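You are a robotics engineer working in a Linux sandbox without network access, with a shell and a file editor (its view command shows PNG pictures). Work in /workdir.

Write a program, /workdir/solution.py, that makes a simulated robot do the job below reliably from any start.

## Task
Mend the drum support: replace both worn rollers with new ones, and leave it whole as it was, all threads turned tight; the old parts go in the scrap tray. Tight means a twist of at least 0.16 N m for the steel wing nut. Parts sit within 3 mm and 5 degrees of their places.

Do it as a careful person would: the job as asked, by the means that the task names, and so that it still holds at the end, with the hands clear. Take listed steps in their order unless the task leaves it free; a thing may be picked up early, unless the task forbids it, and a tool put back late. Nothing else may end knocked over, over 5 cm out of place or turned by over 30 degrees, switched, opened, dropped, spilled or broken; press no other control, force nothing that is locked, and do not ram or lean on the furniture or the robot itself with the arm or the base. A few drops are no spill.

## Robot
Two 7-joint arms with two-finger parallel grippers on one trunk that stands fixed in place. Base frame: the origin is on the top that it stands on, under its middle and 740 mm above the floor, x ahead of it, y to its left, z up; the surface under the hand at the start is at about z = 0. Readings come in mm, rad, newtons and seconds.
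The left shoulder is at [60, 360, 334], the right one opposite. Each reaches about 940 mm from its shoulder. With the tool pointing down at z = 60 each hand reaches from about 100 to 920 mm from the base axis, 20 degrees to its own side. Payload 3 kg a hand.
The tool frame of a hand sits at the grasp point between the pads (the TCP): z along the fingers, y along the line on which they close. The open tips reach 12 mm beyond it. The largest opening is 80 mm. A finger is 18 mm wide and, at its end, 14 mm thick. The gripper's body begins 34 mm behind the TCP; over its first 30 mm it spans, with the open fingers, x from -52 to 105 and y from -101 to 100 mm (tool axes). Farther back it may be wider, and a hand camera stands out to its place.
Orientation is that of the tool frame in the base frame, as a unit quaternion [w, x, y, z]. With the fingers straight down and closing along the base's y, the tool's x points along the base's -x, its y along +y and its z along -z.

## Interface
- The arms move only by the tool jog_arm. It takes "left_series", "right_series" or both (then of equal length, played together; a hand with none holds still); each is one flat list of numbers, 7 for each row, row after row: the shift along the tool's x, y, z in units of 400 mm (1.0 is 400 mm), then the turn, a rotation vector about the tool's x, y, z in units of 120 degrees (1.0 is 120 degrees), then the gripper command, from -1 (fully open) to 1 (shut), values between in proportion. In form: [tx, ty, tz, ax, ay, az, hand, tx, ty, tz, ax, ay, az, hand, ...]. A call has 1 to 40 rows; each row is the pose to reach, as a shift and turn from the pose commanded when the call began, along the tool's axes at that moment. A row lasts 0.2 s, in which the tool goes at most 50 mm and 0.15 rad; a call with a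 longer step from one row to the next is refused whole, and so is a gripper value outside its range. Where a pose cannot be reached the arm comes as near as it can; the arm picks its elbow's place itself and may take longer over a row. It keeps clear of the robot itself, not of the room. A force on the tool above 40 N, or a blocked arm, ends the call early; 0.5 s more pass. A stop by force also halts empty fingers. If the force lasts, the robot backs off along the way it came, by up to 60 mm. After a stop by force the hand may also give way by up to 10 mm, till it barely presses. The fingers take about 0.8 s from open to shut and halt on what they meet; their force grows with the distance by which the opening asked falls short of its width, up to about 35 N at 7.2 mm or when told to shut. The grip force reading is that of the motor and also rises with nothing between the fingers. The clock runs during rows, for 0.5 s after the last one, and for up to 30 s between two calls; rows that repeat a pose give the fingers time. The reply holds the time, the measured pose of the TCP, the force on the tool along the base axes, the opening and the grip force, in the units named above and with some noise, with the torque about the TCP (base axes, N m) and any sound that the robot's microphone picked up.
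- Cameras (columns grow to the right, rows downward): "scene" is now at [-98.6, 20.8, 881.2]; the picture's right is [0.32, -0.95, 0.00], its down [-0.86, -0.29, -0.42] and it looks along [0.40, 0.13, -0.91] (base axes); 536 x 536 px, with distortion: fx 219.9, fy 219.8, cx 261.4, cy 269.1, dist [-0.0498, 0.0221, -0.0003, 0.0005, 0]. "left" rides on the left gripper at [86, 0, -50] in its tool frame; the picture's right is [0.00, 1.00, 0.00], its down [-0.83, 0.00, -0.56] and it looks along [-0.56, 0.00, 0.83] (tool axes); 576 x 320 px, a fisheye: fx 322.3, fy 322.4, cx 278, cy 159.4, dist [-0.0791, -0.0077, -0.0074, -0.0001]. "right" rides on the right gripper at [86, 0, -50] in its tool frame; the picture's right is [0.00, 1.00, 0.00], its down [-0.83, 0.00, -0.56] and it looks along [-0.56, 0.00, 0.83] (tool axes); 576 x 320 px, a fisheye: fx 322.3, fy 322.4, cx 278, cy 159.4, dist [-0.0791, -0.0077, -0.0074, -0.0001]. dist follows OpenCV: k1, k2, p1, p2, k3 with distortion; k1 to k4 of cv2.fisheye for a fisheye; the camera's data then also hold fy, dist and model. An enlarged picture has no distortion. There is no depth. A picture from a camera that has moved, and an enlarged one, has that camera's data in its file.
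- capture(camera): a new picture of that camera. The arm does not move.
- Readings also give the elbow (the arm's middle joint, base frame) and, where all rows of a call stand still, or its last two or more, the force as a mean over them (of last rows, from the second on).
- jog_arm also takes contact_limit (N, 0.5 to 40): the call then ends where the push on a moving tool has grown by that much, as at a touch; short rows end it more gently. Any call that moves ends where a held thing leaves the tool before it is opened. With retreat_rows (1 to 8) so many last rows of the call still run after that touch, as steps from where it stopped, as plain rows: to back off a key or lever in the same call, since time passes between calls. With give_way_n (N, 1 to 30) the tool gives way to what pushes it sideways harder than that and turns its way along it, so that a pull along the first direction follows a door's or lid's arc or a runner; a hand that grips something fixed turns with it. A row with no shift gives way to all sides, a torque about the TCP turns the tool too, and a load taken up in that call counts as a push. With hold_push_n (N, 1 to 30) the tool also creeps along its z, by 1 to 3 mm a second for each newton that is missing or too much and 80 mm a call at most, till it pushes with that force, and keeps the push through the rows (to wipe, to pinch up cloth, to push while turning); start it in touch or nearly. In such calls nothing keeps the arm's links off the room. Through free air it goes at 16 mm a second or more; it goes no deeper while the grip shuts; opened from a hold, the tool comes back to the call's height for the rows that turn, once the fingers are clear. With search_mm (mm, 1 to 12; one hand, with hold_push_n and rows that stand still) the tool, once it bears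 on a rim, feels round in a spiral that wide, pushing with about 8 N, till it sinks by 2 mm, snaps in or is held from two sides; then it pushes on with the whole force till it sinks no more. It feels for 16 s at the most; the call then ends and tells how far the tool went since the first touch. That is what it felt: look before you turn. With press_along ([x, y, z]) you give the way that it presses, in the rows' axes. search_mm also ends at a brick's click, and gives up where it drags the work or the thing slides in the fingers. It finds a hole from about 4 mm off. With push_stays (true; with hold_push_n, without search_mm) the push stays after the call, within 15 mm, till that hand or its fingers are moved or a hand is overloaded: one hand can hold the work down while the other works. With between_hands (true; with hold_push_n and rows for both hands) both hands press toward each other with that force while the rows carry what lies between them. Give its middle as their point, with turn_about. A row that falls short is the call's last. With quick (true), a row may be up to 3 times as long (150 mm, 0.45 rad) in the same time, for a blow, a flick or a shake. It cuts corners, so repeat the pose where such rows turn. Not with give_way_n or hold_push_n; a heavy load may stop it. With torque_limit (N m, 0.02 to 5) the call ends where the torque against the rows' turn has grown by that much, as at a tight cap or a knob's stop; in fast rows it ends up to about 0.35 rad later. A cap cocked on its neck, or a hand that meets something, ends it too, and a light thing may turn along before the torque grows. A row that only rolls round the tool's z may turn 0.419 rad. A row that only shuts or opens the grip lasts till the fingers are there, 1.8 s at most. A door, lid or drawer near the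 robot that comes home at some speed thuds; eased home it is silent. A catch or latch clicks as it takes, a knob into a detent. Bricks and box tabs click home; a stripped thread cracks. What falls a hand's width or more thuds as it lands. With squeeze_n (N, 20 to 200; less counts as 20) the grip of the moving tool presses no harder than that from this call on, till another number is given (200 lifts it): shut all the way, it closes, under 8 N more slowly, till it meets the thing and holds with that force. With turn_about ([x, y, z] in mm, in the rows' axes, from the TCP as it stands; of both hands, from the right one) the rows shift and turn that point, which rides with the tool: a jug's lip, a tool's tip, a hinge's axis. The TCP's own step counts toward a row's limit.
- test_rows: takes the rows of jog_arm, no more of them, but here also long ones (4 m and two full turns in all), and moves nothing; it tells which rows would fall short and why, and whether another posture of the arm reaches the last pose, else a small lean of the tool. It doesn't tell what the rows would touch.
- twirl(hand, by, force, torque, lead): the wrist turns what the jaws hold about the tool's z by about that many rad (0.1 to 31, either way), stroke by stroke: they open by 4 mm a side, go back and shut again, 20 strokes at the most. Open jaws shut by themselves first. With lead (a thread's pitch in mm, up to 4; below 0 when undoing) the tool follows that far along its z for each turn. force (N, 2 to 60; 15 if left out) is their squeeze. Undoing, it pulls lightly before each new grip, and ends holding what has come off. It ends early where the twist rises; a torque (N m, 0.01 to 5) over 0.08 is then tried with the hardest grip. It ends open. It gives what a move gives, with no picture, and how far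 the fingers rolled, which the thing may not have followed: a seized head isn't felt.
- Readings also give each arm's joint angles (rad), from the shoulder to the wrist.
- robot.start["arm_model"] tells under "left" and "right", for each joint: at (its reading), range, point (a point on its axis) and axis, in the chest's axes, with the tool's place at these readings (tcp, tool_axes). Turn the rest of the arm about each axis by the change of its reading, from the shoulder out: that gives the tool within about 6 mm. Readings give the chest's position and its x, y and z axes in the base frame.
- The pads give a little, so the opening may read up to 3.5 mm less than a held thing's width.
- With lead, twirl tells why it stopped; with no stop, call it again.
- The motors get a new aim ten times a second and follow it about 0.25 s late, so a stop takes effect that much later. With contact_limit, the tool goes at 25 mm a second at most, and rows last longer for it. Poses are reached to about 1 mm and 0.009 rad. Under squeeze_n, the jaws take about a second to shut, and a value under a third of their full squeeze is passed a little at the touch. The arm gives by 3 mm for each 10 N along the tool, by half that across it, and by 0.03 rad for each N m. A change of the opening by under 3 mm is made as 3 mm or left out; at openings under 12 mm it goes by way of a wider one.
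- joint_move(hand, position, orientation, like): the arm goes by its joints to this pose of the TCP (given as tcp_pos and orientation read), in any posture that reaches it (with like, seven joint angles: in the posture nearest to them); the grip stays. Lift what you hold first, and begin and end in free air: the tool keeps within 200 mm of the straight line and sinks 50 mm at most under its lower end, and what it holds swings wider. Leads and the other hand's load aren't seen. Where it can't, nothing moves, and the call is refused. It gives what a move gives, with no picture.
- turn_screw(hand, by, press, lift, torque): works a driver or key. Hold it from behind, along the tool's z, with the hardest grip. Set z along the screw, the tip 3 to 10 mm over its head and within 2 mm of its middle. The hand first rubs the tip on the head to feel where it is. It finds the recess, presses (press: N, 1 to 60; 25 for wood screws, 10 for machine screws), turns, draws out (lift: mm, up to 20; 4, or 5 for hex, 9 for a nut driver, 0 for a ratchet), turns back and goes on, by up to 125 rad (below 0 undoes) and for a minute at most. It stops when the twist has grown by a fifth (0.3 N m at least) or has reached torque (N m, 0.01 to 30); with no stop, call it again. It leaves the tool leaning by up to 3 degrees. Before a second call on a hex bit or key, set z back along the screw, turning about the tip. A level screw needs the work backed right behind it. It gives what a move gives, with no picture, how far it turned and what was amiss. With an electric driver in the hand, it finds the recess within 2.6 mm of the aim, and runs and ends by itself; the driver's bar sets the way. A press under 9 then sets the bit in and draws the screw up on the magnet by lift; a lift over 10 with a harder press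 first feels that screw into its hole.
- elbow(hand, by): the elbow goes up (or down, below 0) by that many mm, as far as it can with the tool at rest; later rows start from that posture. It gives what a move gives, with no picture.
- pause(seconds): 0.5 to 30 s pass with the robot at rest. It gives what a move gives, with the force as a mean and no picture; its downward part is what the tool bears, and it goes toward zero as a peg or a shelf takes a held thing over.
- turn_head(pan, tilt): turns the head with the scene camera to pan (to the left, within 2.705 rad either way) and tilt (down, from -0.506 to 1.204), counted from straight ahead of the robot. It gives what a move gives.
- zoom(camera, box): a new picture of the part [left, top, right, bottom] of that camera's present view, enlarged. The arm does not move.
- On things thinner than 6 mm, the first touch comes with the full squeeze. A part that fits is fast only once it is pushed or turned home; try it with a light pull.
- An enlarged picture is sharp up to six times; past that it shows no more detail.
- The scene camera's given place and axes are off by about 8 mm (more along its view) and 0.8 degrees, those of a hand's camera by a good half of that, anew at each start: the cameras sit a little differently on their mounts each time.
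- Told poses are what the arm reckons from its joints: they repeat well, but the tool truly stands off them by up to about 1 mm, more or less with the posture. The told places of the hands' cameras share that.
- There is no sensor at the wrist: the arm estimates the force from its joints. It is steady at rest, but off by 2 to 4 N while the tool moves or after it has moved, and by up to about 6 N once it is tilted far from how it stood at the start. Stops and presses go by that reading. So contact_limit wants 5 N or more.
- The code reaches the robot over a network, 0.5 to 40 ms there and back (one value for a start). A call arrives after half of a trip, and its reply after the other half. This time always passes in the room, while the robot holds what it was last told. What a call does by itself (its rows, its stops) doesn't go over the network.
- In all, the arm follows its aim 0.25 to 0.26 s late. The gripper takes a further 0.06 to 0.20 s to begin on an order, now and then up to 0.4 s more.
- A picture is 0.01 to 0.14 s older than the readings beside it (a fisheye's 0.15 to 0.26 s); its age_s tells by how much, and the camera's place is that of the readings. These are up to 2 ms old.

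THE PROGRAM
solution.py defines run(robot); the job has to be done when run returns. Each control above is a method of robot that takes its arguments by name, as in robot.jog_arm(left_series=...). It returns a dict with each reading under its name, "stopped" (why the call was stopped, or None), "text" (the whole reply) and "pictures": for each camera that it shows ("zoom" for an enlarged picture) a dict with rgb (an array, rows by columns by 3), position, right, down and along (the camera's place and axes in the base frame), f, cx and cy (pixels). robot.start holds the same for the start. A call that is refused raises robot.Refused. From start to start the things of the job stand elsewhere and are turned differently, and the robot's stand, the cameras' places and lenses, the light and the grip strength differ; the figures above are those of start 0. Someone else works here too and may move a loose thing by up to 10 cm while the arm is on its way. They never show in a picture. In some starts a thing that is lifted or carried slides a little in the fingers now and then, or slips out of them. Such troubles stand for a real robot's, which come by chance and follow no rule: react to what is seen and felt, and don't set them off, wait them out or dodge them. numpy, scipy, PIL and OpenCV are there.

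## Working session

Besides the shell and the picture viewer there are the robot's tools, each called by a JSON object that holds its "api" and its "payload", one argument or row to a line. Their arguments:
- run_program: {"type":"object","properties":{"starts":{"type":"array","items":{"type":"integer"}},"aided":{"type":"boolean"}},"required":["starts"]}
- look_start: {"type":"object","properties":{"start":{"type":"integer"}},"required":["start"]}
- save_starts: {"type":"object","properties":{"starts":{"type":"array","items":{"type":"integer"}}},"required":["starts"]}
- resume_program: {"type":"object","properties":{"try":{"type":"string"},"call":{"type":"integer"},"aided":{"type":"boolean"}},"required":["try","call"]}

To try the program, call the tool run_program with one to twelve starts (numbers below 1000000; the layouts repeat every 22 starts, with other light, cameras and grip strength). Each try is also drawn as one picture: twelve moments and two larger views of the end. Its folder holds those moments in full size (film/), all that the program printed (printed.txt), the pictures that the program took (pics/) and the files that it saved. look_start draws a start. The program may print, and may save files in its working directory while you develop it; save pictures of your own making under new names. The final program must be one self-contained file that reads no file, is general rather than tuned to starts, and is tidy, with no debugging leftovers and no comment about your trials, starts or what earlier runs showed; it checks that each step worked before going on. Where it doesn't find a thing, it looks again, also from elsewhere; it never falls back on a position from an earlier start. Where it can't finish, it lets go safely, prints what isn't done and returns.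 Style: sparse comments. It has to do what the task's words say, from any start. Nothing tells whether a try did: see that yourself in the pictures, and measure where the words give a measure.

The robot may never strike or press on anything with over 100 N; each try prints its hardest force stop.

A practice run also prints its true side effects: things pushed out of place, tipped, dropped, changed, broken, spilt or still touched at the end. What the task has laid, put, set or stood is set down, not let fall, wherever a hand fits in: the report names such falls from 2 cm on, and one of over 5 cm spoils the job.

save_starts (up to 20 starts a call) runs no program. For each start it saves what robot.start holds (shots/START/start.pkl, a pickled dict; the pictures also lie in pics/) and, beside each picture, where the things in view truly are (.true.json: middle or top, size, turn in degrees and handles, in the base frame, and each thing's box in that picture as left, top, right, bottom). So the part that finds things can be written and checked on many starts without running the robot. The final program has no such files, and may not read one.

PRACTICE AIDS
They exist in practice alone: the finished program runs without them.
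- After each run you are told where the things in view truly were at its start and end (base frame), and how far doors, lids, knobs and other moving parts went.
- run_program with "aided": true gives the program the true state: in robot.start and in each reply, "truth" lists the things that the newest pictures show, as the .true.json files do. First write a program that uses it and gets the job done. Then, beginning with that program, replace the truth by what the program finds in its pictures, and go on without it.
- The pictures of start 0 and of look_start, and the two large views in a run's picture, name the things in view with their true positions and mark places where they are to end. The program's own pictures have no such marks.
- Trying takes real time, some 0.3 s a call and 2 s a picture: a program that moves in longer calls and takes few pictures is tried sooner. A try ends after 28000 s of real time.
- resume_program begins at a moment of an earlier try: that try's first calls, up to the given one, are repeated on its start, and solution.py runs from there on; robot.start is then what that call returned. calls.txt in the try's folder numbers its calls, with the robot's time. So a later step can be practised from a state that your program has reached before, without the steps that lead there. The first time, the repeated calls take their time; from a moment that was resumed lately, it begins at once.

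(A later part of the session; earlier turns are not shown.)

```bash
cd /workdir; awk '/^7[3-9][0-9] |^8[0-4][0-9] /{p=1} /^847 /{p=0} p' runs/049_start38/trace.txt | grep -v examine | head -50; echo ======; awk '/^477 /{p=1} p' runs/049_start26/trace.txt | grep -v "examine\|  test" | head -50; sed -n 620,640p runs/049_start26/calls.txt
```

```text
736 Next: fit the wing nut
740 Setback: the hand met something on its way down to the wing nut
741 Next: find the wing nut
  inspect 761 True [471.2, 406.8, 11.0] tilt 0 err [1.2, 1.8, -0.0] true tilt 0 post None
761 Next: fit the wing nut
765 Setback: the hand met something on its way down to the wing nut
766 Next: find the wing nut
  inspect 788 True [471.4, 406.7, 11.0] tilt 0 err [1.4, 1.7, -0.0] true tilt 0 post None
788 Next: fit the wing nut
  closed 794 left [478.5, 408.55, 16.12, 0.25, 0.3] 22.6
  NOT BARE 800
  NOT BARE 804
  NOT BARE 808
  NOT BARE 812
  NOT BARE 816
  lower 825 3.5
  inspect 838 True [183.0, -47.5, 11.0] tilt 0 err [2.0, 0.5, -0.0] true tilt 0 post None
838 Next: fit the wing nut
  spot 842 True 0.58 0.62 [182.7, -47.8, 11.0] tilt 0 err [1.7, 0.2, -0.0] true tilt 0
  spot 844 True 0.63 0.47 [183.2, -47.7, 11.0] tilt 0 err [2.2, 0.3, -0.0] true tilt 0
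846 Setback: the hand met something on its way down to the wing nut
======
477 Next: fit the new roller
  spot 481 True 0.72 0.83 [233.0, 228.3, 15.0] tilt 0 err [1.0, 0.3, 0.0] true tilt 0
  spot 483 True 0.72 0.77 [232.6, 228.4, 15.0] tilt 0 err [0.6, 0.4, 0.0] true tilt 0
  closed 486 right [231.13, 227.04, 23.0, 3.9, 0.66] 57.2
  held 501 0.68 [-2.2, -0.0, 0.0] [315.1, 152.3, 126.9] tilt 0 err [0.1, 0.3, 0.9] true tilt 0
  lower 505 0.6
508 Next: fit the sleeve
  closed 516 left [379.71, -18.3, 23.01, -0.84, -0.35] 19.7
  stop 521 stopped in row 7 (left hand): the arm was blocked (arm near the robot's body); the commanded pose is now the measured one
521 Setback: the left arm was stopped on its way: stopped in row 7 (left hand): the arm was blocked (arm near the robot's body); the commanded pose is now the measured one
  lower 528 -0.2
531 Next: find the sleeve
  inspect 556 True [232.5, 31.9, 9.0] tilt 0 err [0.5, -1.1, 0.0] true tilt 0 post None
556 Next: fit the sleeve
  spot 560 True 0.71 0.97 [232.4, 32.1, 9.0] tilt 0 err [0.4, -0.9, 0.0] true tilt 0
  spot 562 True 0.73 0.98 [232.1, 31.9, 9.0] tilt 0 err [0.1, -1.1, 0.0] true tilt 0
  closed 565 left [232.12, 31.89, 15.0, 0.11, 0.0] 19.7
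  held 570 0.69 [0.2, -0.1, 0.4] [442.5, 278.3, 129.4] tilt 0 err [-0.5, -0.7, 0.4] true tilt 0
  lower 574 0.3
577 Next: fit the sleeve
  closed 583 left [576.01, 439.07, 14.0, -0.22, 0.0] 20.0
  lower 591 0.4
  inspect 606 True [232.2, 30.7, 9.0] tilt 0 err [0.2, -1.3, 0.0] true tilt 0 post None
606 Next: fit the sleeve
  spot 609 True 0.72 0.9 [232.0, 30.6, 9.0] tilt 0 err [0.0, -1.4, 0.0] true tilt 0
  spot 611 True 0.75 0.84 [232.2, 30.5, 9.0] tilt 0 err [0.2, -1.5, 0.0] true tilt 0
  closed 614 left [232.16, 30.53, 15.0, -4.35, 0.0] 19.4
  held 618 0.67 [0.4, -0.0, 0.8] [314.5, 151.5, 129.8] tilt 0 err [1.5, -1.5, 0.8] true tilt 0
  lower 620 0.2
623 Next: fit the tie bar
631 Setback: the left arm fell short of a pose
633 Next: find the tie bar
634 Setback: the left arm fell short of a pose
636 Next: find the tie bar
637 Setback: the left arm fell short of a pose
639 Next: find the tie bar
640 Setback: the left arm fell short of a pose
642 Next: find the tie bar
643 Setback: the left arm fell short of a pose
645 Next: find the tie bar
646 Setback: the left arm fell short of a pose
648 Next: find the tie bar
649 Setback: the left arm fell short of a pose
649 Stopped: too much has gone wrong.
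649 Not done: find the tie bar; fit the tie bar; fit the wing nut; fit the wing nut; check the work
650 While withdrawing: the left arm fell short of a pose
651 While withdrawing: the left arm fell short of a pose
620 989.7 s jog_arm
621 990.8 s jog_arm
622 992.0 s jog_arm
623 992.9 s jog_arm
624 993.8 s test_rows
625 995.5 s jog_arm
626 997.3 s jog_arm
627 1000.3 s jog_arm
628 1003.8 s jog_arm
629 1004.5 s jog_arm
630 1005.7 s jog_arm
631 1006.5 s jog_arm
632 1007.2 s jog_arm
633 1007.9 s jog_arm
634 1008.8 s jog_arm
635 1009.5 s jog_arm
636 1010.2 s jog_arm
637 1011.1 s jog_arm
638 1011.8 s jog_arm
639 1012.5 s jog_arm
640 1013.4 s jog_arm
```

View /workdir/runs/049_start26/film.png

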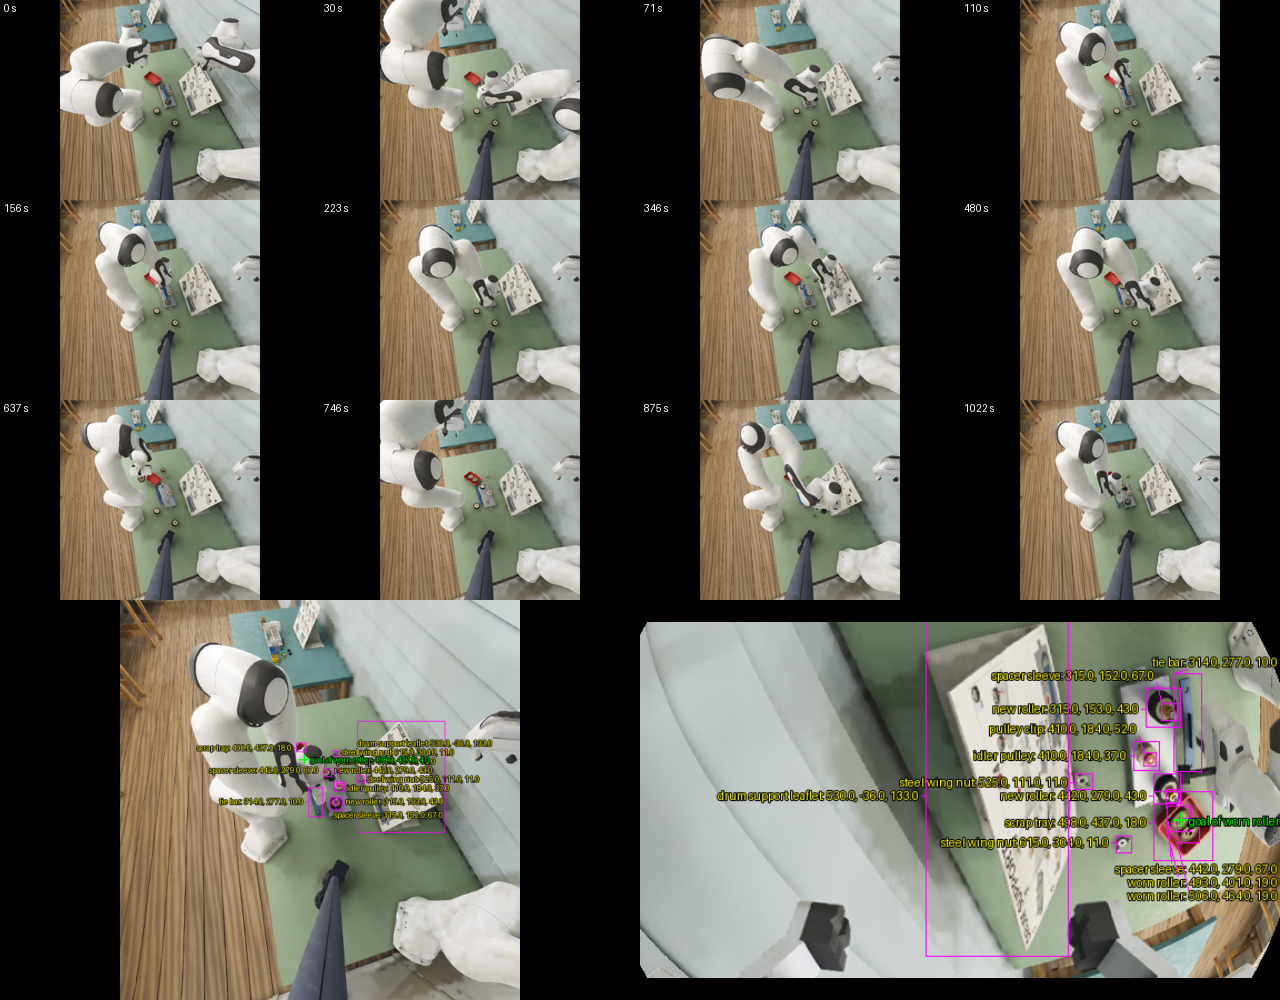

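View /workdir/runs/049_start38/film.png

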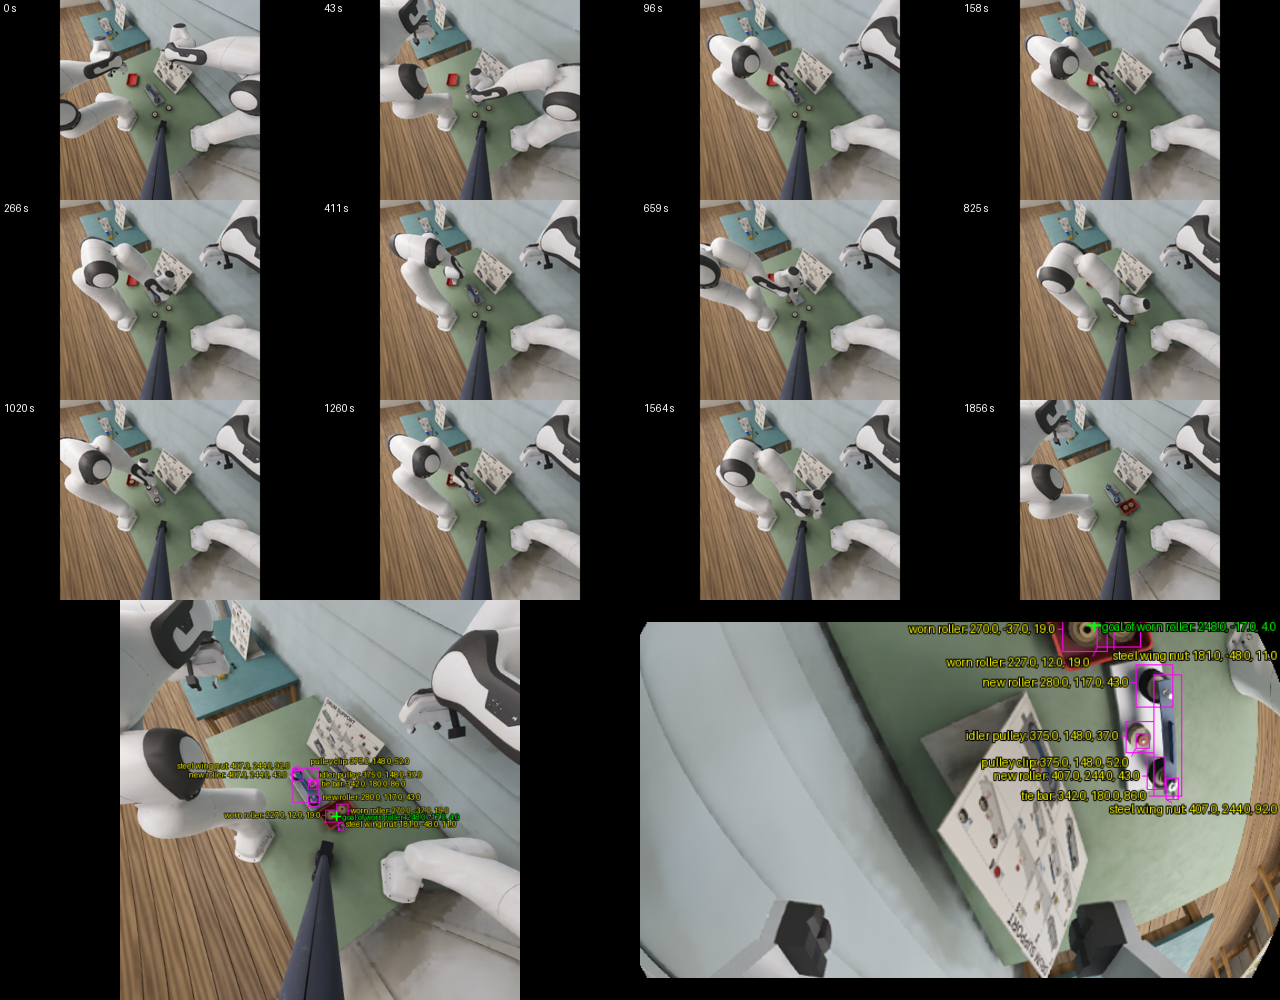

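```bash
cd /workdir; ls; wc -l src/*; cat build.sh; cat src/a_core.py src/b_arms.py
```

```text
__pycache__
build.sh
dev
dev_cam.py
mont.py
pics
runs
shots
solution.py
src
src_v1
src_v2
src_v3
start0
tools_layouts.py
   406 src/a_core.py
   200 src/b_arms.py
   243 src/b_plan.py
   373 src/c_eyes.py
   159 src/c_tint.py
   251 src/c_view.py
   405 src/d_hands.py
   188 src/e_job.py
  2225 total
#!/bin/bash
# build.sh [extra files...] : writes solution.py
cd /workdir; cat src/a_core.py src/b_arms.py src/b_plan.py src/c_view.py src/c_tint.py src/c_eyes.py src/d_hands.py src/e_job.py "$@" > solution.py; python -m py_compile solution.py && wc -l solution.py
"""Mend the drum support: swap its two worn rollers for new ones and put it together again.

Lengths are in mm and angles in rad, in the base frame. A hand's pose is (x, y, z, yaw, lean):
the hand camera looks along yaw, and with lean the hand's body tips that way.
"""
import copy
import math
from collections import namedtuple
from contextlib import suppress
from functools import partial
from itertools import product

import cv2
import numpy as np
from scipy.optimize import least_squares
from scipy.spatial.transform import Rotation

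PI = math.pi
UP = np.array([0.0, 0.0, 1.0])
HALF_SPAN = 90.0
PLATE_TOP = 18.0
STUD_TOP = 96.7
THREAD_PITCH = 1.5
CRUISE = 135.0
FLAT = PI / 8  # between a nut's wings and the flats of its hub
LEANS = (-0.35, 0.8)  # as far as the hand can lean just above the table


class Trouble(Exception):
    """The job cannot go on."""


class Setback(Trouble):
    """A step failed in a way that another attempt may mend."""


def wrap(angle, period=2 * PI):
    return (angle + period / 2) % period - period / 2


def unit(vectors):
    return vectors / (np.linalg.norm(vectors, axis=-1, keepdims=True) + 1e-12)


def heading(yaw):
    yaw = np.asarray(yaw, float)
    return np.stack([np.cos(yaw), np.sin(yaw), np.zeros_like(yaw)], -1)


def spin(yaw):
    return np.stack([heading(yaw), heading(np.asarray(yaw) + PI / 2), np.broadcast_to(UP, heading(yaw).shape)], -1)


def rotation(vector):
    return Rotation.from_rotvec(vector).as_matrix()


def tool_axes(pose):
    pose = np.asarray(pose, float)
    ahead, side = heading(pose[..., 3]), heading(pose[..., 3] + PI / 2)
    c, s = np.cos(pose[..., 4:5]), np.sin(pose[..., 4:5])
    return np.stack([s * UP - c * ahead, side, -s * ahead - c * UP], -1)


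def at_height(pose, z):
    pose = np.array(pose, float)
    pose[..., 2] = z
    return pose


def hover(pose):
    """Where the hand waits before it goes down to the pose."""
    z = np.asarray(pose)[..., 2]
    return at_height(pose, np.where(z < CRUISE, np.maximum(CRUISE, z + 38), z))


def flat_distance(a, b):
    return np.linalg.norm(np.asarray(a)[..., :2] - np.asarray(b)[..., :2], axis=-1)


def stride(a, b, step, turn):
    return max(np.linalg.norm(b[:3] - a[:3]) / step, np.linalg.norm(b[3:] - a[3:]) / turn)


def between(a, b, step, turn):
    count = max(1, math.ceil(stride(a, b, step, turn) - 1e-6))
    return a + (b - a) * np.linspace(0, 1, count + 1)[1:, None]


def grid(*axes):
    return np.stack(np.meshgrid(*axes, indexing="ij"), -1).reshape(-1, len(axes))


def span(limit, step):
    return np.arange(-(limit // step), limit // step + 1) * float(step)


# ---------------------------------------------------------------- solids, as distance functions

def prism(centre, z0, z1, half=(0.0, 0.0), yaw=0.0, radius=0.0):
    """An upright box, grown sideways by radius."""
    c, s = math.cos(yaw), math.sin(yaw)

    def distance(points):
        x, y, z = points[..., 0] - centre[0], points[..., 1] - centre[1], points[..., 2]
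        x, y = np.abs(c * x + s * y) - half[0], np.abs(c * y - s * x) - half[1]
        return corner(corner(x, y) - radius, np.maximum(z - z1, z0 - z))
    return distance


def corner(a, b):
    return np.sqrt(np.maximum(a, 0) ** 2 + np.maximum(b, 0) ** 2) + np.minimum(np.maximum(a, b), 0)


def tube(inner, outer, z0, z1):
    def distance(points):
        r, z = np.sqrt(points[..., 0] ** 2 + points[..., 1] ** 2), points[..., 2]
        return corner(np.maximum(inner - r, r - outer), np.maximum(z0 - z, z - z1))
    return distance


def rod(a, b, radius):
    a, b = np.array(a, float), np.array(b, float)

    def distance(points):
        t = np.clip((points - a) @ (b - a) / max((b - a) @ (b - a), 1e-9), 0, 1)
        return np.linalg.norm(points - a - t[..., None] * (b - a), axis=-1) - radius
    return distance


def union(*solids):
    return lambda points: np.min([solid(points) for solid in solids], 0)


def placed(solid, place, axes=np.eye(3)):
    place, axes = np.array(place, float), np.array(axes)
    return lambda points: solid((points - place) @ axes)


def clearance(solids, points, radii=0.0):
    """The least gap between the solids and each set of points, up to 100 mm."""
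    gap = np.full(points.shape[:-2], 100.0)
    if points.size:
        low, high = points.reshape(-1, 3).min(0), points.reshape(-1, 3).max(0)
        for solid in solids:
            if solid((low + high) / 2) < np.linalg.norm(high - low) / 2 + radii + 100:
                gap = np.minimum(gap, solid(points).min(-1) - radii)
    return gap


def unblocked(solid, points, eye, steps):
    return solid(points[..., None, :] + unit(eye - points)[..., None, :] * steps[:, None]).min(-1) > -0.25


def shell(x, y, z, step):
    """Points on the surface of a box."""
    axes = [np.linspace(lo, hi, math.ceil((hi - lo) / step) + 1) for lo, hi in (x, y, z)]
    points = grid(*axes)
    return points[((points == points.min(0)) | (points == points.max(0))).any(1)]


# The boxes of the hand's body and camera in the tool's frame, each with how coarsely it may be sampled.
HAND_BOXES = [((-19, 19), (-101, 101), (-50, -34), 1), ((-26, 26), (-102, 102), (-95, -65), 2.5),
              ((-36, 36), (-105, 105), (-160, -95), 2.5), ((-52, -26), (-17, 17), (-90, -44), 1),
              ((74, 110), (-14, 14), (-88, -46), 1.5), ((30, 74), (-14, 14), (-90, -74), 2)]
HAND_BODY = union(*(prism((sum(x) / 2, 0), *z, (np.ptp(x) / 2, y[1])) for x, y, z, _ in HAND_BOXES))


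def hand_points(opening, step):
    """Points on the hand, in the tool's frame, for one opening or for each of several."""
    finger = np.vstack([shell((-9, 9), (0, 14), (-8, 12), step * 0.7),
                        shell((-10, 10), (9, 20), (-18, -18), step),
                        shell((-10, 10), (13, 27), (-34, -28), step)])
    body = [shell(x, y, z, step * coarse) for x, y, z, coarse in HAND_BOXES]
    points = np.vstack([finger, finger * (1, -1, 1), *body])
    travel = np.zeros_like(points)
    travel[:2 * len(finger), 1] = np.repeat([0.5, -0.5], len(finger))
    return points + np.multiply.outer(opening, travel)


def hand_solid(opening):
    """What of the hand stands in its own camera's way."""
    h = opening / 2
    side = union(prism((0, h + 8), -9, 12.5, (9.5, 8)), prism((0, h + 17), -36, -9, (11, 12)),
                 prism((0, 0), -70, -33, (20, 102)))
    return lambda points: side(np.where((False, True, False), np.abs(points), points))


def trunk_solids():
    solids = [prism((0, 0), 0, 55, radius=50), prism((20, 0), 45, 98, (52, 30)),
              prism((-70, 0), 0, 200, (65, 40)), rod((-15, 0, 90), (-100, 0, 850), 34)]
    for y in (-360, 360):
        solids += [prism((30, y), 0, 30, (105, 100)), prism((60, y), 0, 400, radius=75)]
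    return solids


# ---------------------------------------------------------------- shapes

class Shape:
    """A thing in its own frame: its solid, and the edges that it shows, as points with tangents."""

    def __init__(self, solid, lines, walls=(), step=2.0):
        """lines are chains of corners; walls are upright cylinders, each (radius, z0, z1)."""
        self.solid, self.lines, self.walls = solid, lines, walls
        points, tangents = [], []
        for line in lines:
            sides = np.diff(line, axis=0)
            run = np.concatenate([[0], np.linalg.norm(sides, axis=1).cumsum()])
            count = max(1, round(run[-1] / step))
            marks = (np.arange(count) + 0.5) * run[-1] / count
            side = np.searchsorted(run, marks) - 1
            tangents.append(unit(sides)[side])
            points.append(line[side] + tangents[-1] * (marks - run[side])[:, None])
        self.points = np.vstack(points)
        self.flanks = np.array([(radius, z, side) for radius, z0, z1 in walls for side in (-1, 1)
                                for z in np.arange(z0 + step / 2, z1, step)]).reshape(-1, 3)
        self.tangents = np.vstack([*tangents, np.tile(UP, (len(self.flanks), 1))])
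        self.middle = UP * (self.points[:, 2].min() + self.points[:, 2].max()) / 2
        self.radius = np.linalg.norm(self.points - self.middle, axis=1).max()
        self.steps = np.geomspace(1, 1.5 * np.ptp(self.points[:, 2]) + 5, 12 + int(self.radius / 6))

    def core(self):
        """Points inside the outer half of the solid."""
        points = np.random.default_rng(0).uniform(self.points.min(0), self.points.max(0), (1500, 3))
        points = points[self.solid(points) < -1]
        return points[np.argsort(-np.hypot(points[:, 0], points[:, 1]))[:len(points) // 2]][::3]

    def edges(self, eyes):
        """For each place of the eye: the edge points, and which of them the shape itself does not hide."""
        radius, z, side = self.flanks.T
        away = np.maximum(np.hypot(eyes[:, :1], eyes[:, 1:2]), 1e-6)
        angles = np.arctan2(eyes[:, 1:2], eyes[:, :1]) + side * np.arccos(np.minimum(radius / away, 1))
        points = np.concatenate([np.tile(self.points, (len(eyes), 1, 1)),
                                 heading(angles) * radius[:, None] + UP * z[:, None]], 1)
        return points, unblocked(self.solid, points, eyes[:, None], self.steps)


def rings(radii, heights):
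    return [heading(np.linspace(0, 2 * PI, 61)) * radius + UP * z for radius in radii for z in heights]


def rectangles(x, y, heights, rounding=0.01):
    angles = (np.arange(4)[:, None] + np.linspace(0.001, 0.999, 5)).ravel()[np.r_[:20, 0]] * PI / 2
    line = heading(angles) * rounding + np.sign(heading(angles)) * (x - rounding, y - rounding, 0)
    return [line + UP * z for z in heights]


def nut_shape():
    profile = np.array([(9, 3.2), (14.8, 5.5), (20.5, 11), (21.4, 19), (18.4, 22),
                        (13.2, 21.1), (9.6, 11.1), (7.3, 4.4), (9, 3.2)])
    outward = unit(np.diff(profile, axis=0)[:, ::-1] * (1, -1))

    def wings(points):
        flat = np.stack([np.abs(points[..., 0]), points[..., 2]], -1)
        return corner((flat @ outward.T - (profile[1:] * outward).sum(1)).max(-1), np.abs(points[..., 1]) - 1.9)
    faces = [np.insert(profile * (x, 1), 1, y, 1) for x in (-1, 1) for y in (-1.9, 1.9)]
    return Shape(union(tube(5.3, 11, 0, 10.3), wings), rings((5.3, 11), (0, 10.3)) + faces, [(11, 0, 10.3)])


def bar_shape():
    holes = [ring + (x, 0, 0) for ring in rings([7], (0, 5)) for x in (-HALF_SPAN, HALF_SPAN)]
    rib = [np.array([(-38.5, y, 5), (-38.5, y, 20), (38.5, y, 20), (38.5, y, 5)]) for y in (-3, 3)]
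    solid = union(prism((0, 0), 0, 5, (112, 14)), prism((0, 0), 0, 20, (38.5, 3)))
    return Shape(solid, rectangles(112, 14, (0, 5)) + rectangles(38.5, 3, [5]) + holes + rib, step=3)


def roller_shape():
    solid = union(tube(21.4, 29, 5, 25), tube(6.7, 29, 9, 21), tube(6.7, 13, 0, 30))
    return Shape(solid, rings((21.4, 29), (5, 25)) + rings((6.7, 13), (0, 30)), [(29, 5, 25)], step=3)


def sleeve_shape():
    return Shape(tube(6.6, 10.5, 0, 18), rings((6.6, 10.5), (0, 18)), [(10.5, 0, 18)], step=1.5)


# grip: height of the TCP over the part's foot; seat: height of that foot on the support.
Kind = namedtuple("Kind", "name shape tint reach height grip width opening lean seat round")
NUT = Kind("wing nut", nut_shape(), "steel", 22.0, 22.0, 14.5, 19.7, 48.0, 0.0, 81.0, False)
BAR = Kind("tie bar", bar_shape(), "blue", 113.0, 20.0, 19.0, 5.8, 24.0, 0.0, 76.0, False)
SLEEVE = Kind("sleeve", sleeve_shape(), "brass", 10.5, 18.0, 15.0, 20.3, 42.0, 0.0, 58.0, True)
WORN = Kind("worn roller", roller_shape(), "brown", 29.0, 30.0, 23.0, 57.4, 74.0, math.radians(38), 28.0, True)
NEW = WORN._replace(name="new roller", tint="black")


def upright(kind):
    return kind._replace(lean=0.0) if kind.lean else kind


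def stack_shape():
    """One end of the whole support, about its post, with x pointing outward."""
    layers = [(kind.shape, UP * kind.seat - (HALF_SPAN * (kind is BAR), 0, 0)) for kind in (WORN, SLEEVE, BAR, NUT)]
    lines = [line + place for shape, place in layers for line in shape.lines] + rings([4], [STUD_TOP])
    walls = [(radius, z0 + place[2], z1 + place[2]) for shape, place in layers for radius, z0, z1 in shape.walls]
    solid = union(tube(-9, 5, 0, STUD_TOP), *(placed(shape.solid, place) for shape, place in layers))
    stack = Shape(solid, lines, walls, step=3)
    near = np.concatenate([stack.points[:, 0] > -50, np.ones(len(stack.flanks), bool)])
    stack.points, stack.tangents, stack.radius = stack.points[near[:len(stack.points)]], stack.tangents[near], 62.0
    return stack


# ---------------------------------------------------------------- things

class Part:
    def __init__(self, kind, place, yaw=0.0, post=None):
        """place is the middle of its foot; post is where it sits on the support, if it does."""
        self.kind, self.post, self.lost, self.done = kind, post, False, False
        self.stand(place, yaw)

    def stand(self, place, yaw):
        self.place, self.axes = np.array(place, float), spin(yaw)

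    def lay(self, place, axes):
        """Take that pose, or the one that looks the same and is nearer to upright and to the old yaw."""
        if self.kind.round and axes[2, 2] < 0:
            place, axes = place + axes[:, 2] * self.kind.height, axes * (1, -1, -1)
        if axes[:, 0] @ self.axes[:, 0] < 0:
            axes = axes * (-1, -1, 1)
        self.place, self.axes = np.array(place, float), axes

    @property
    def yaw(self):
        return math.atan2(self.axes[1, 0], self.axes[0, 0])

    @property
    def standing(self):
        return self.axes[2, 2] > math.cos(0.04 if self.kind is BAR else 0.12)

    @property
    def crest(self):
        """The direction that a lean of the hand can turn upright; the bar can only be levelled along its length."""
        return unit(UP - self.axes[:, 0] * self.axes[2, 0]) if self.kind is BAR else self.axes[:, 2]

    @property
    def centre(self):
        return self.place + self.axes @ self.kind.shape.middle

    def solid(self):
        return placed(self.kind.shape.solid, self.place, self.axes)

    def points(self):
        return self.place + self.kind.shape.points @ self.axes.T


class Support:
    def __init__(self, centre, yaw):
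        """The idler pulley lies to the left of yaw."""
        self.centre, self.yaw = np.array([centre[0], centre[1], 0.0]), yaw

    def post(self, index):
        """Posts are 0 and 1; 0.5 is the middle between them."""
        return self.centre + heading(self.yaw) * HALF_SPAN * (2 * index - 1)

    def tips(self):
        """Points on the axes of the posts, which are thin enough to pass between the points of the hand."""
        return np.array([self.post(i) + UP * (STUD_TOP - depth) for i in (0, 1) for depth in (4, 14, 24, 34)])

    def solids(self):
        side = heading(self.yaw + PI / 2)
        return [prism(self.centre + 17 * side, 0, PLATE_TOP, (130, 55), self.yaw),
                prism(self.centre + 17 * side, 0, 7, (152, 12), self.yaw),
                prism(self.centre + 45 * side, 26, 48, radius=22), prism(self.centre + 45 * side, 0, 59, radius=11),
                prism(self.post(0), 0, STUD_TOP, radius=5), prism(self.post(1), 0, STUD_TOP, radius=5)]


class Tray:
    FLOOR, RIM = 4.0, 35.0
    SHAPE = Shape(prism((0, 0), 0, 1), rectangles(88, 58, [RIM], 14) + rectangles(82.5, 52.5, [RIM], 9), step=4)

    def __init__(self, centre, yaw):
        self.centre, self.yaw = np.array([centre[0], centre[1], 0.0]), yaw

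    def solid(self):
        outer = prism(self.centre, 0, self.RIM, (76, 46), self.yaw, 12)
        inner = prism(self.centre, -99, 999, (72, 42), self.yaw, 6)
        return lambda points: np.maximum(outer(points), -inner(points))

    def holds(self, place):
        return bool((np.abs((place - self.centre) @ spin(self.yaw)) < (70, 40, self.RIM)).all())


class Leaflet:
    WIDTH, DEPTH, HEIGHT, SLOPE = 420.0, 193.0, 265.0, math.radians(28)

    def __init__(self, foot, yaw):
        """foot is the middle of the sheet's lower edge; the sheet leans back to the left of yaw."""
        self.foot, self.yaw = np.array([foot[0], foot[1], 0.0]), yaw

    def points(self):
        sheet = on_sheet(np.linspace(-215, 215, 12), np.linspace(0, 300, 8))
        return self.foot + np.vstack([sheet, grid([-210, 210], [self.DEPTH], [0])]) @ spin(self.yaw).T

    def solid(self, beside=()):
        """With a margin for doubt, which gives way to the parts that are seen to lie within it."""
        back = heading(self.yaw + PI / 2)
        box = prism(self.foot + back * self.DEPTH / 2, 0, self.HEIGHT, (self.WIDTH / 2, self.DEPTH / 2), self.yaw)
        front = UP * math.sin(self.SLOPE) - back * math.cos(self.SLOPE)

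        def bare(points):
            return np.maximum(box(points), (points - self.foot) @ front)
        margin = max(-6, min([10, *(bare(part.points()).min() for part in beside)]))
        return lambda points: bare(points) - margin


def on_sheet(across, up):
    """Points of the leaflet's sheet, in the leaflet's frame."""
    return grid(across, up) @ [(1, 0, 0), (0, math.sin(Leaflet.SLOPE), math.cos(Leaflet.SLOPE))]


# ---------------------------------------------------------------- arms

class Chain:
    """Kinematics of one arm, for many poses at once."""

    def __init__(self, model, chest):
        self.rest, self.limits = np.array(model["at"]), np.array(model["range"])
        self.pivots = np.array(model["point"]) + chest
        self.axes = np.array(model["axis"]) / np.linalg.norm(model["axis"], axis=1)[:, None]
        self.tcp, self.tool = np.array(model["tcp"]) + chest, np.array(model["tool_axes"]).T
        self.shoulder = self.pivots[0]
        self.senses = np.sign(self.axes[[0, 6], 2])

    def forward(self, joints):
        turn, shift = np.tile(np.eye(3), (len(joints), 1, 1)), np.zeros((len(joints), 3))
        pivots, axes = [], []
        for i, (pivot, axis) in enumerate(zip(self.pivots, self.axes)):
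            pivots.append(turn @ pivot + shift)
            axes.append(turn @ axis)
            k = np.cross(np.eye(3), axis)
            angle = (joints[:, i] - self.rest[i])[:, None, None]
            turn = turn @ (np.eye(3) + np.sin(angle) * k + (1 - np.cos(angle)) * (k @ k))
            shift = pivots[-1] - turn @ pivot
        return turn @ self.tcp + shift, turn @ self.tool, np.stack(pivots, 1), np.stack(axes, 1)

    def azimuth(self, points):
        return np.arctan2(points[..., 1] - self.shoulder[1], points[..., 0] - self.shoulder[0])

    def yaw_of(self, joints):
        return joints[[0, 6]] @ self.senses

    def joints_for(self, poses):
        """Joint angles with the elbow upright, and which of the poses they do reach."""
        goal, axes = poses[:, :3], tool_axes(poses)
        azimuth = self.azimuth(goal - 200 * axes[..., 2])
        joints = np.tile([0.0, 0.3, 0.0, 2.2, 0.0, 0.6, 0.0], (len(poses), 1))
        joints[:, 0], joints[:, 6] = azimuth * self.senses[0], (poses[:, 3] - azimuth) * self.senses[1]
        free = [0, 1, 3, 4, 5, 6]
        for _ in range(14):
            tcp, tool, pivots, hinges = self.forward(joints)
            twist = np.cross(tool.swapaxes(1, 2), axes.swapaxes(1, 2)).sum(1) / 2
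            error = np.hstack([(goal - tcp) / 300, twist])
            reached = np.abs(error).max(1) < 0.003
            if reached.all():
                break
            jacobian = np.concatenate([np.cross(hinges, tcp[:, None] - pivots) / 300, hinges], 2)[:, free]
            step = np.linalg.solve(jacobian @ jacobian.swapaxes(1, 2) + 1e-3 * np.eye(6), jacobian @ error[..., None])
            joints[:, free] += step[..., 0] / np.maximum(1, np.abs(step).max(1) / 0.5)
        return joints, reached

    def solve(self, poses):
        """For each pose, the room left in the tightest joint and the middles of balls that cover the links."""
        joints, reached = self.joints_for(poses)
        room = np.minimum(joints - self.limits[:, 0], self.limits[:, 1] - joints)
        room[:, 3] = np.minimum(2 * room[:, 3], joints[:, 3] - 0.85)
        return np.where(reached, room.min(1), -1.0), self.balls(joints)

    def balls(self, joints):
        tcp, tool, pivots, hinges = self.forward(joints)
        forearm = pivots[:, 3, None] + (pivots[:, 4] - pivots[:, 3])[:, None] * np.linspace(0, 1, 7)[:, None]
        across = 68 * hinges[:, 5, None]
        neck = tcp[:, None] - tool[:, None, :, 2] * np.array([150, 195, 235])[:, None]
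        return np.concatenate([forearm, forearm[:, 4:] + across, forearm[:, 4:] - across, neck], 1)


class Arm:
    def __init__(self, robot, name):
        self.robot, self.name = robot, name
        self.chain = Chain(robot.start["arm_model"][name], np.array(robot.start["chest position"]))
        self.load, self.load_place, self.load_axes = None, np.zeros(3), np.eye(3)
        self.support, self.parked = None, False  # the support is where this arm's own camera found it
        self.read(robot.start)
        self.resync()
        self.opening = self.width

    def read(self, reply):
        w, x, y, z = reply[self.name + "_orientation"]
        self.tcp = np.array(reply[self.name + "_tcp_pos"], float)
        self.axes = Rotation.from_quat([x, y, z, w]).as_matrix()
        self.joints = np.array(reply[self.name + "_joint angles"], float)
        self.width = reply[self.name + "_gripper_width"]
        self.stopped = reply.get("stopped")

    def resync(self):
        """Take the measured pose for the commanded one, as the robot does after a stop."""
        near = self.chain.yaw_of(self.joints)
        yaw = near + wrap(math.atan2(self.axes[1, 1], self.axes[0, 1]) - PI / 2 - near)
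        self.pose = np.array([*self.tcp, yaw, math.asin(self.axes[2, 0])])
        self.aim, self.aim_axes = self.tcp.copy(), self.axes.copy()

    @property
    def tilt(self):
        """A sideways tilt, which only a stop can leave and no pose expresses."""
        return abs(self.aim_axes[2, 1])

    def trim(self):
        """In free air, draw the reckoned command toward the readings."""
        error, twist = self.tcp - self.aim, Rotation.from_matrix(self.axes @ self.aim_axes.T).as_rotvec()
        if np.linalg.norm(error) > 1.8 or np.linalg.norm(twist) > 0.025:
            return self.resync()
        self.aim, self.aim_axes = self.aim + 0.3 * error, rotation(0.25 * twist) @ self.aim_axes

    def series(self, poses, openings):
        shifts = (poses[:, :3] - self.aim) @ self.aim_axes / 400
        turns = Rotation.from_matrix(self.aim_axes.T @ tool_axes(poses)).as_rotvec()
        for before, turn in zip(turns, turns[1:]):
            if np.linalg.norm(turn - before) > PI:
                turn *= 1 - 2 * PI / np.linalg.norm(turn)
        grips = np.clip(1 - np.broadcast_to(openings, len(poses)) / 40, -1, 1)
        rows = np.column_stack([shifts, turns / (2 * PI / 3), grips])
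        lead = np.linspace(rows[0] * (np.arange(7) == 6), rows[0], 2 + int(self.tilt / 0.04))[1:-1]
        return {self.name + "_series": np.vstack([lead, rows]).ravel().tolist()}

    def play(self, poses, openings, **options):
        """One jog through the poses. True if it ran to its end."""
        poses = np.array(poses, float)
        self.opening = float(np.ravel(openings)[-1])
        try:
            reply = self.robot.jog_arm(**self.series(poses, openings), **options)
        except self.robot.Refused as refusal:
            self.resync()
            raise Setback(f"the {self.name} arm refused a move: {refusal}") from None
        self.read(reply)
        if "out of reach" in reply["text"]:
            self.resync()
            raise Setback(f"the {self.name} arm fell short of a pose")
        if self.stopped and "on the row's line" in self.stopped:
            way = poses[-1, :3] - self.aim
            self.aim = self.aim + way * ((self.tcp - self.aim) @ way) / max(way @ way, 1e-9)
            self.pose = np.array([*self.aim, *poses[-1, 3:]])
            self.aim_axes = tool_axes(self.pose)
        elif self.stopped or "hold_push_n" in options:
            self.resync()
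        else:
            self.pose, self.aim, self.aim_axes = poses[-1], poses[-1, :3].copy(), tool_axes(poses[-1])
        if self.load and self.opening == 0 and self.width < 2.5:
            part, self.load = self.load, None
            part.place, part.post, part.lost = self.tcp * (1, 1, 0), None, True
            raise Setback(f"the {part.kind.name} slipped out of the {self.name} hand")
        if self.load and "left the tool" in (self.stopped or ""):
            raise Setback(f"the {self.load.kind.name} is slipping out of the {self.name} hand")
        return not self.stopped

    def move(self, *goals, opening=None, step=35.0, turn=0.12, rest=0, **options):
        """Go through the goals on straight lines. True if nothing stopped the hand."""
        stops = [self.pose, *(np.array(goal, float) for goal in goals)]
        if self.tilt > 0.025 and not self.play([self.pose], self.opening):
            return False
        rows = np.vstack([between(a, b, step, turn) for a, b in zip(stops, stops[1:])] + [stops[-1]] * rest)
        while len(rows):
            wide = np.linalg.norm(rows[:40, 3:] - self.pose[3:], axis=1) > 3.0
            count = wide.argmax() if wide.any() else len(wide)
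            if not self.play(rows[:count], self.opening if opening is None else opening, **options):
                return False
            rows = rows[count:]
        return True

    def grip(self, opening):
        self.move(self.pose, opening=opening)

    def attach(self, part):
        self.load = part
        self.load_place, self.load_axes = (part.place - self.aim) @ self.aim_axes, self.aim_axes.T @ part.axes

    def carried(self, pose):
        """The place and axes of the load with the hand at that pose."""
        axes = tool_axes(pose)
        return pose[:3] + axes @ self.load_place, axes @ self.load_axes

    def load_points(self):
        """In the tool's frame."""
        return self.load_place + self.load.kind.shape.points @ self.load_axes.T

    def feel_down(self, z, step=2.0, limit=5.0):
        """Lower the hand to z. True if it touched something on the way."""
        return not self.move(at_height(self.pose, z), step=step, contact_limit=limit)

    def in_reach(self, goals):
        stops = [self.pose, *goals]
        rows = np.vstack([between(a, b, 150, 1.0) for a, b in zip(stops, stops[1:])])[:40]
        try:
            text = self.robot.test_rows(**self.series(rows, self.opening))["text"]
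        except self.robot.Refused:
            return True
        return "fall short" not in text

    def raise_elbow(self):
        if abs(self.joints[2]) > 0.3:
            try:
                self.read(self.robot.elbow(hand=self.name, by=200))
            except self.robot.Refused:
                return
            self.trim()

    def solids(self):
        tcp, tool, pivots, _ = (value[0] for value in self.chain.forward(self.joints[None]))
        return [rod(pivots[0], pivots[0], 135), rod(pivots[0], pivots[3], 80), rod(pivots[3], pivots[4], 70),
                rod(tcp - 200 * tool[:, 2], tcp - 70 * tool[:, 2], 110)]
```

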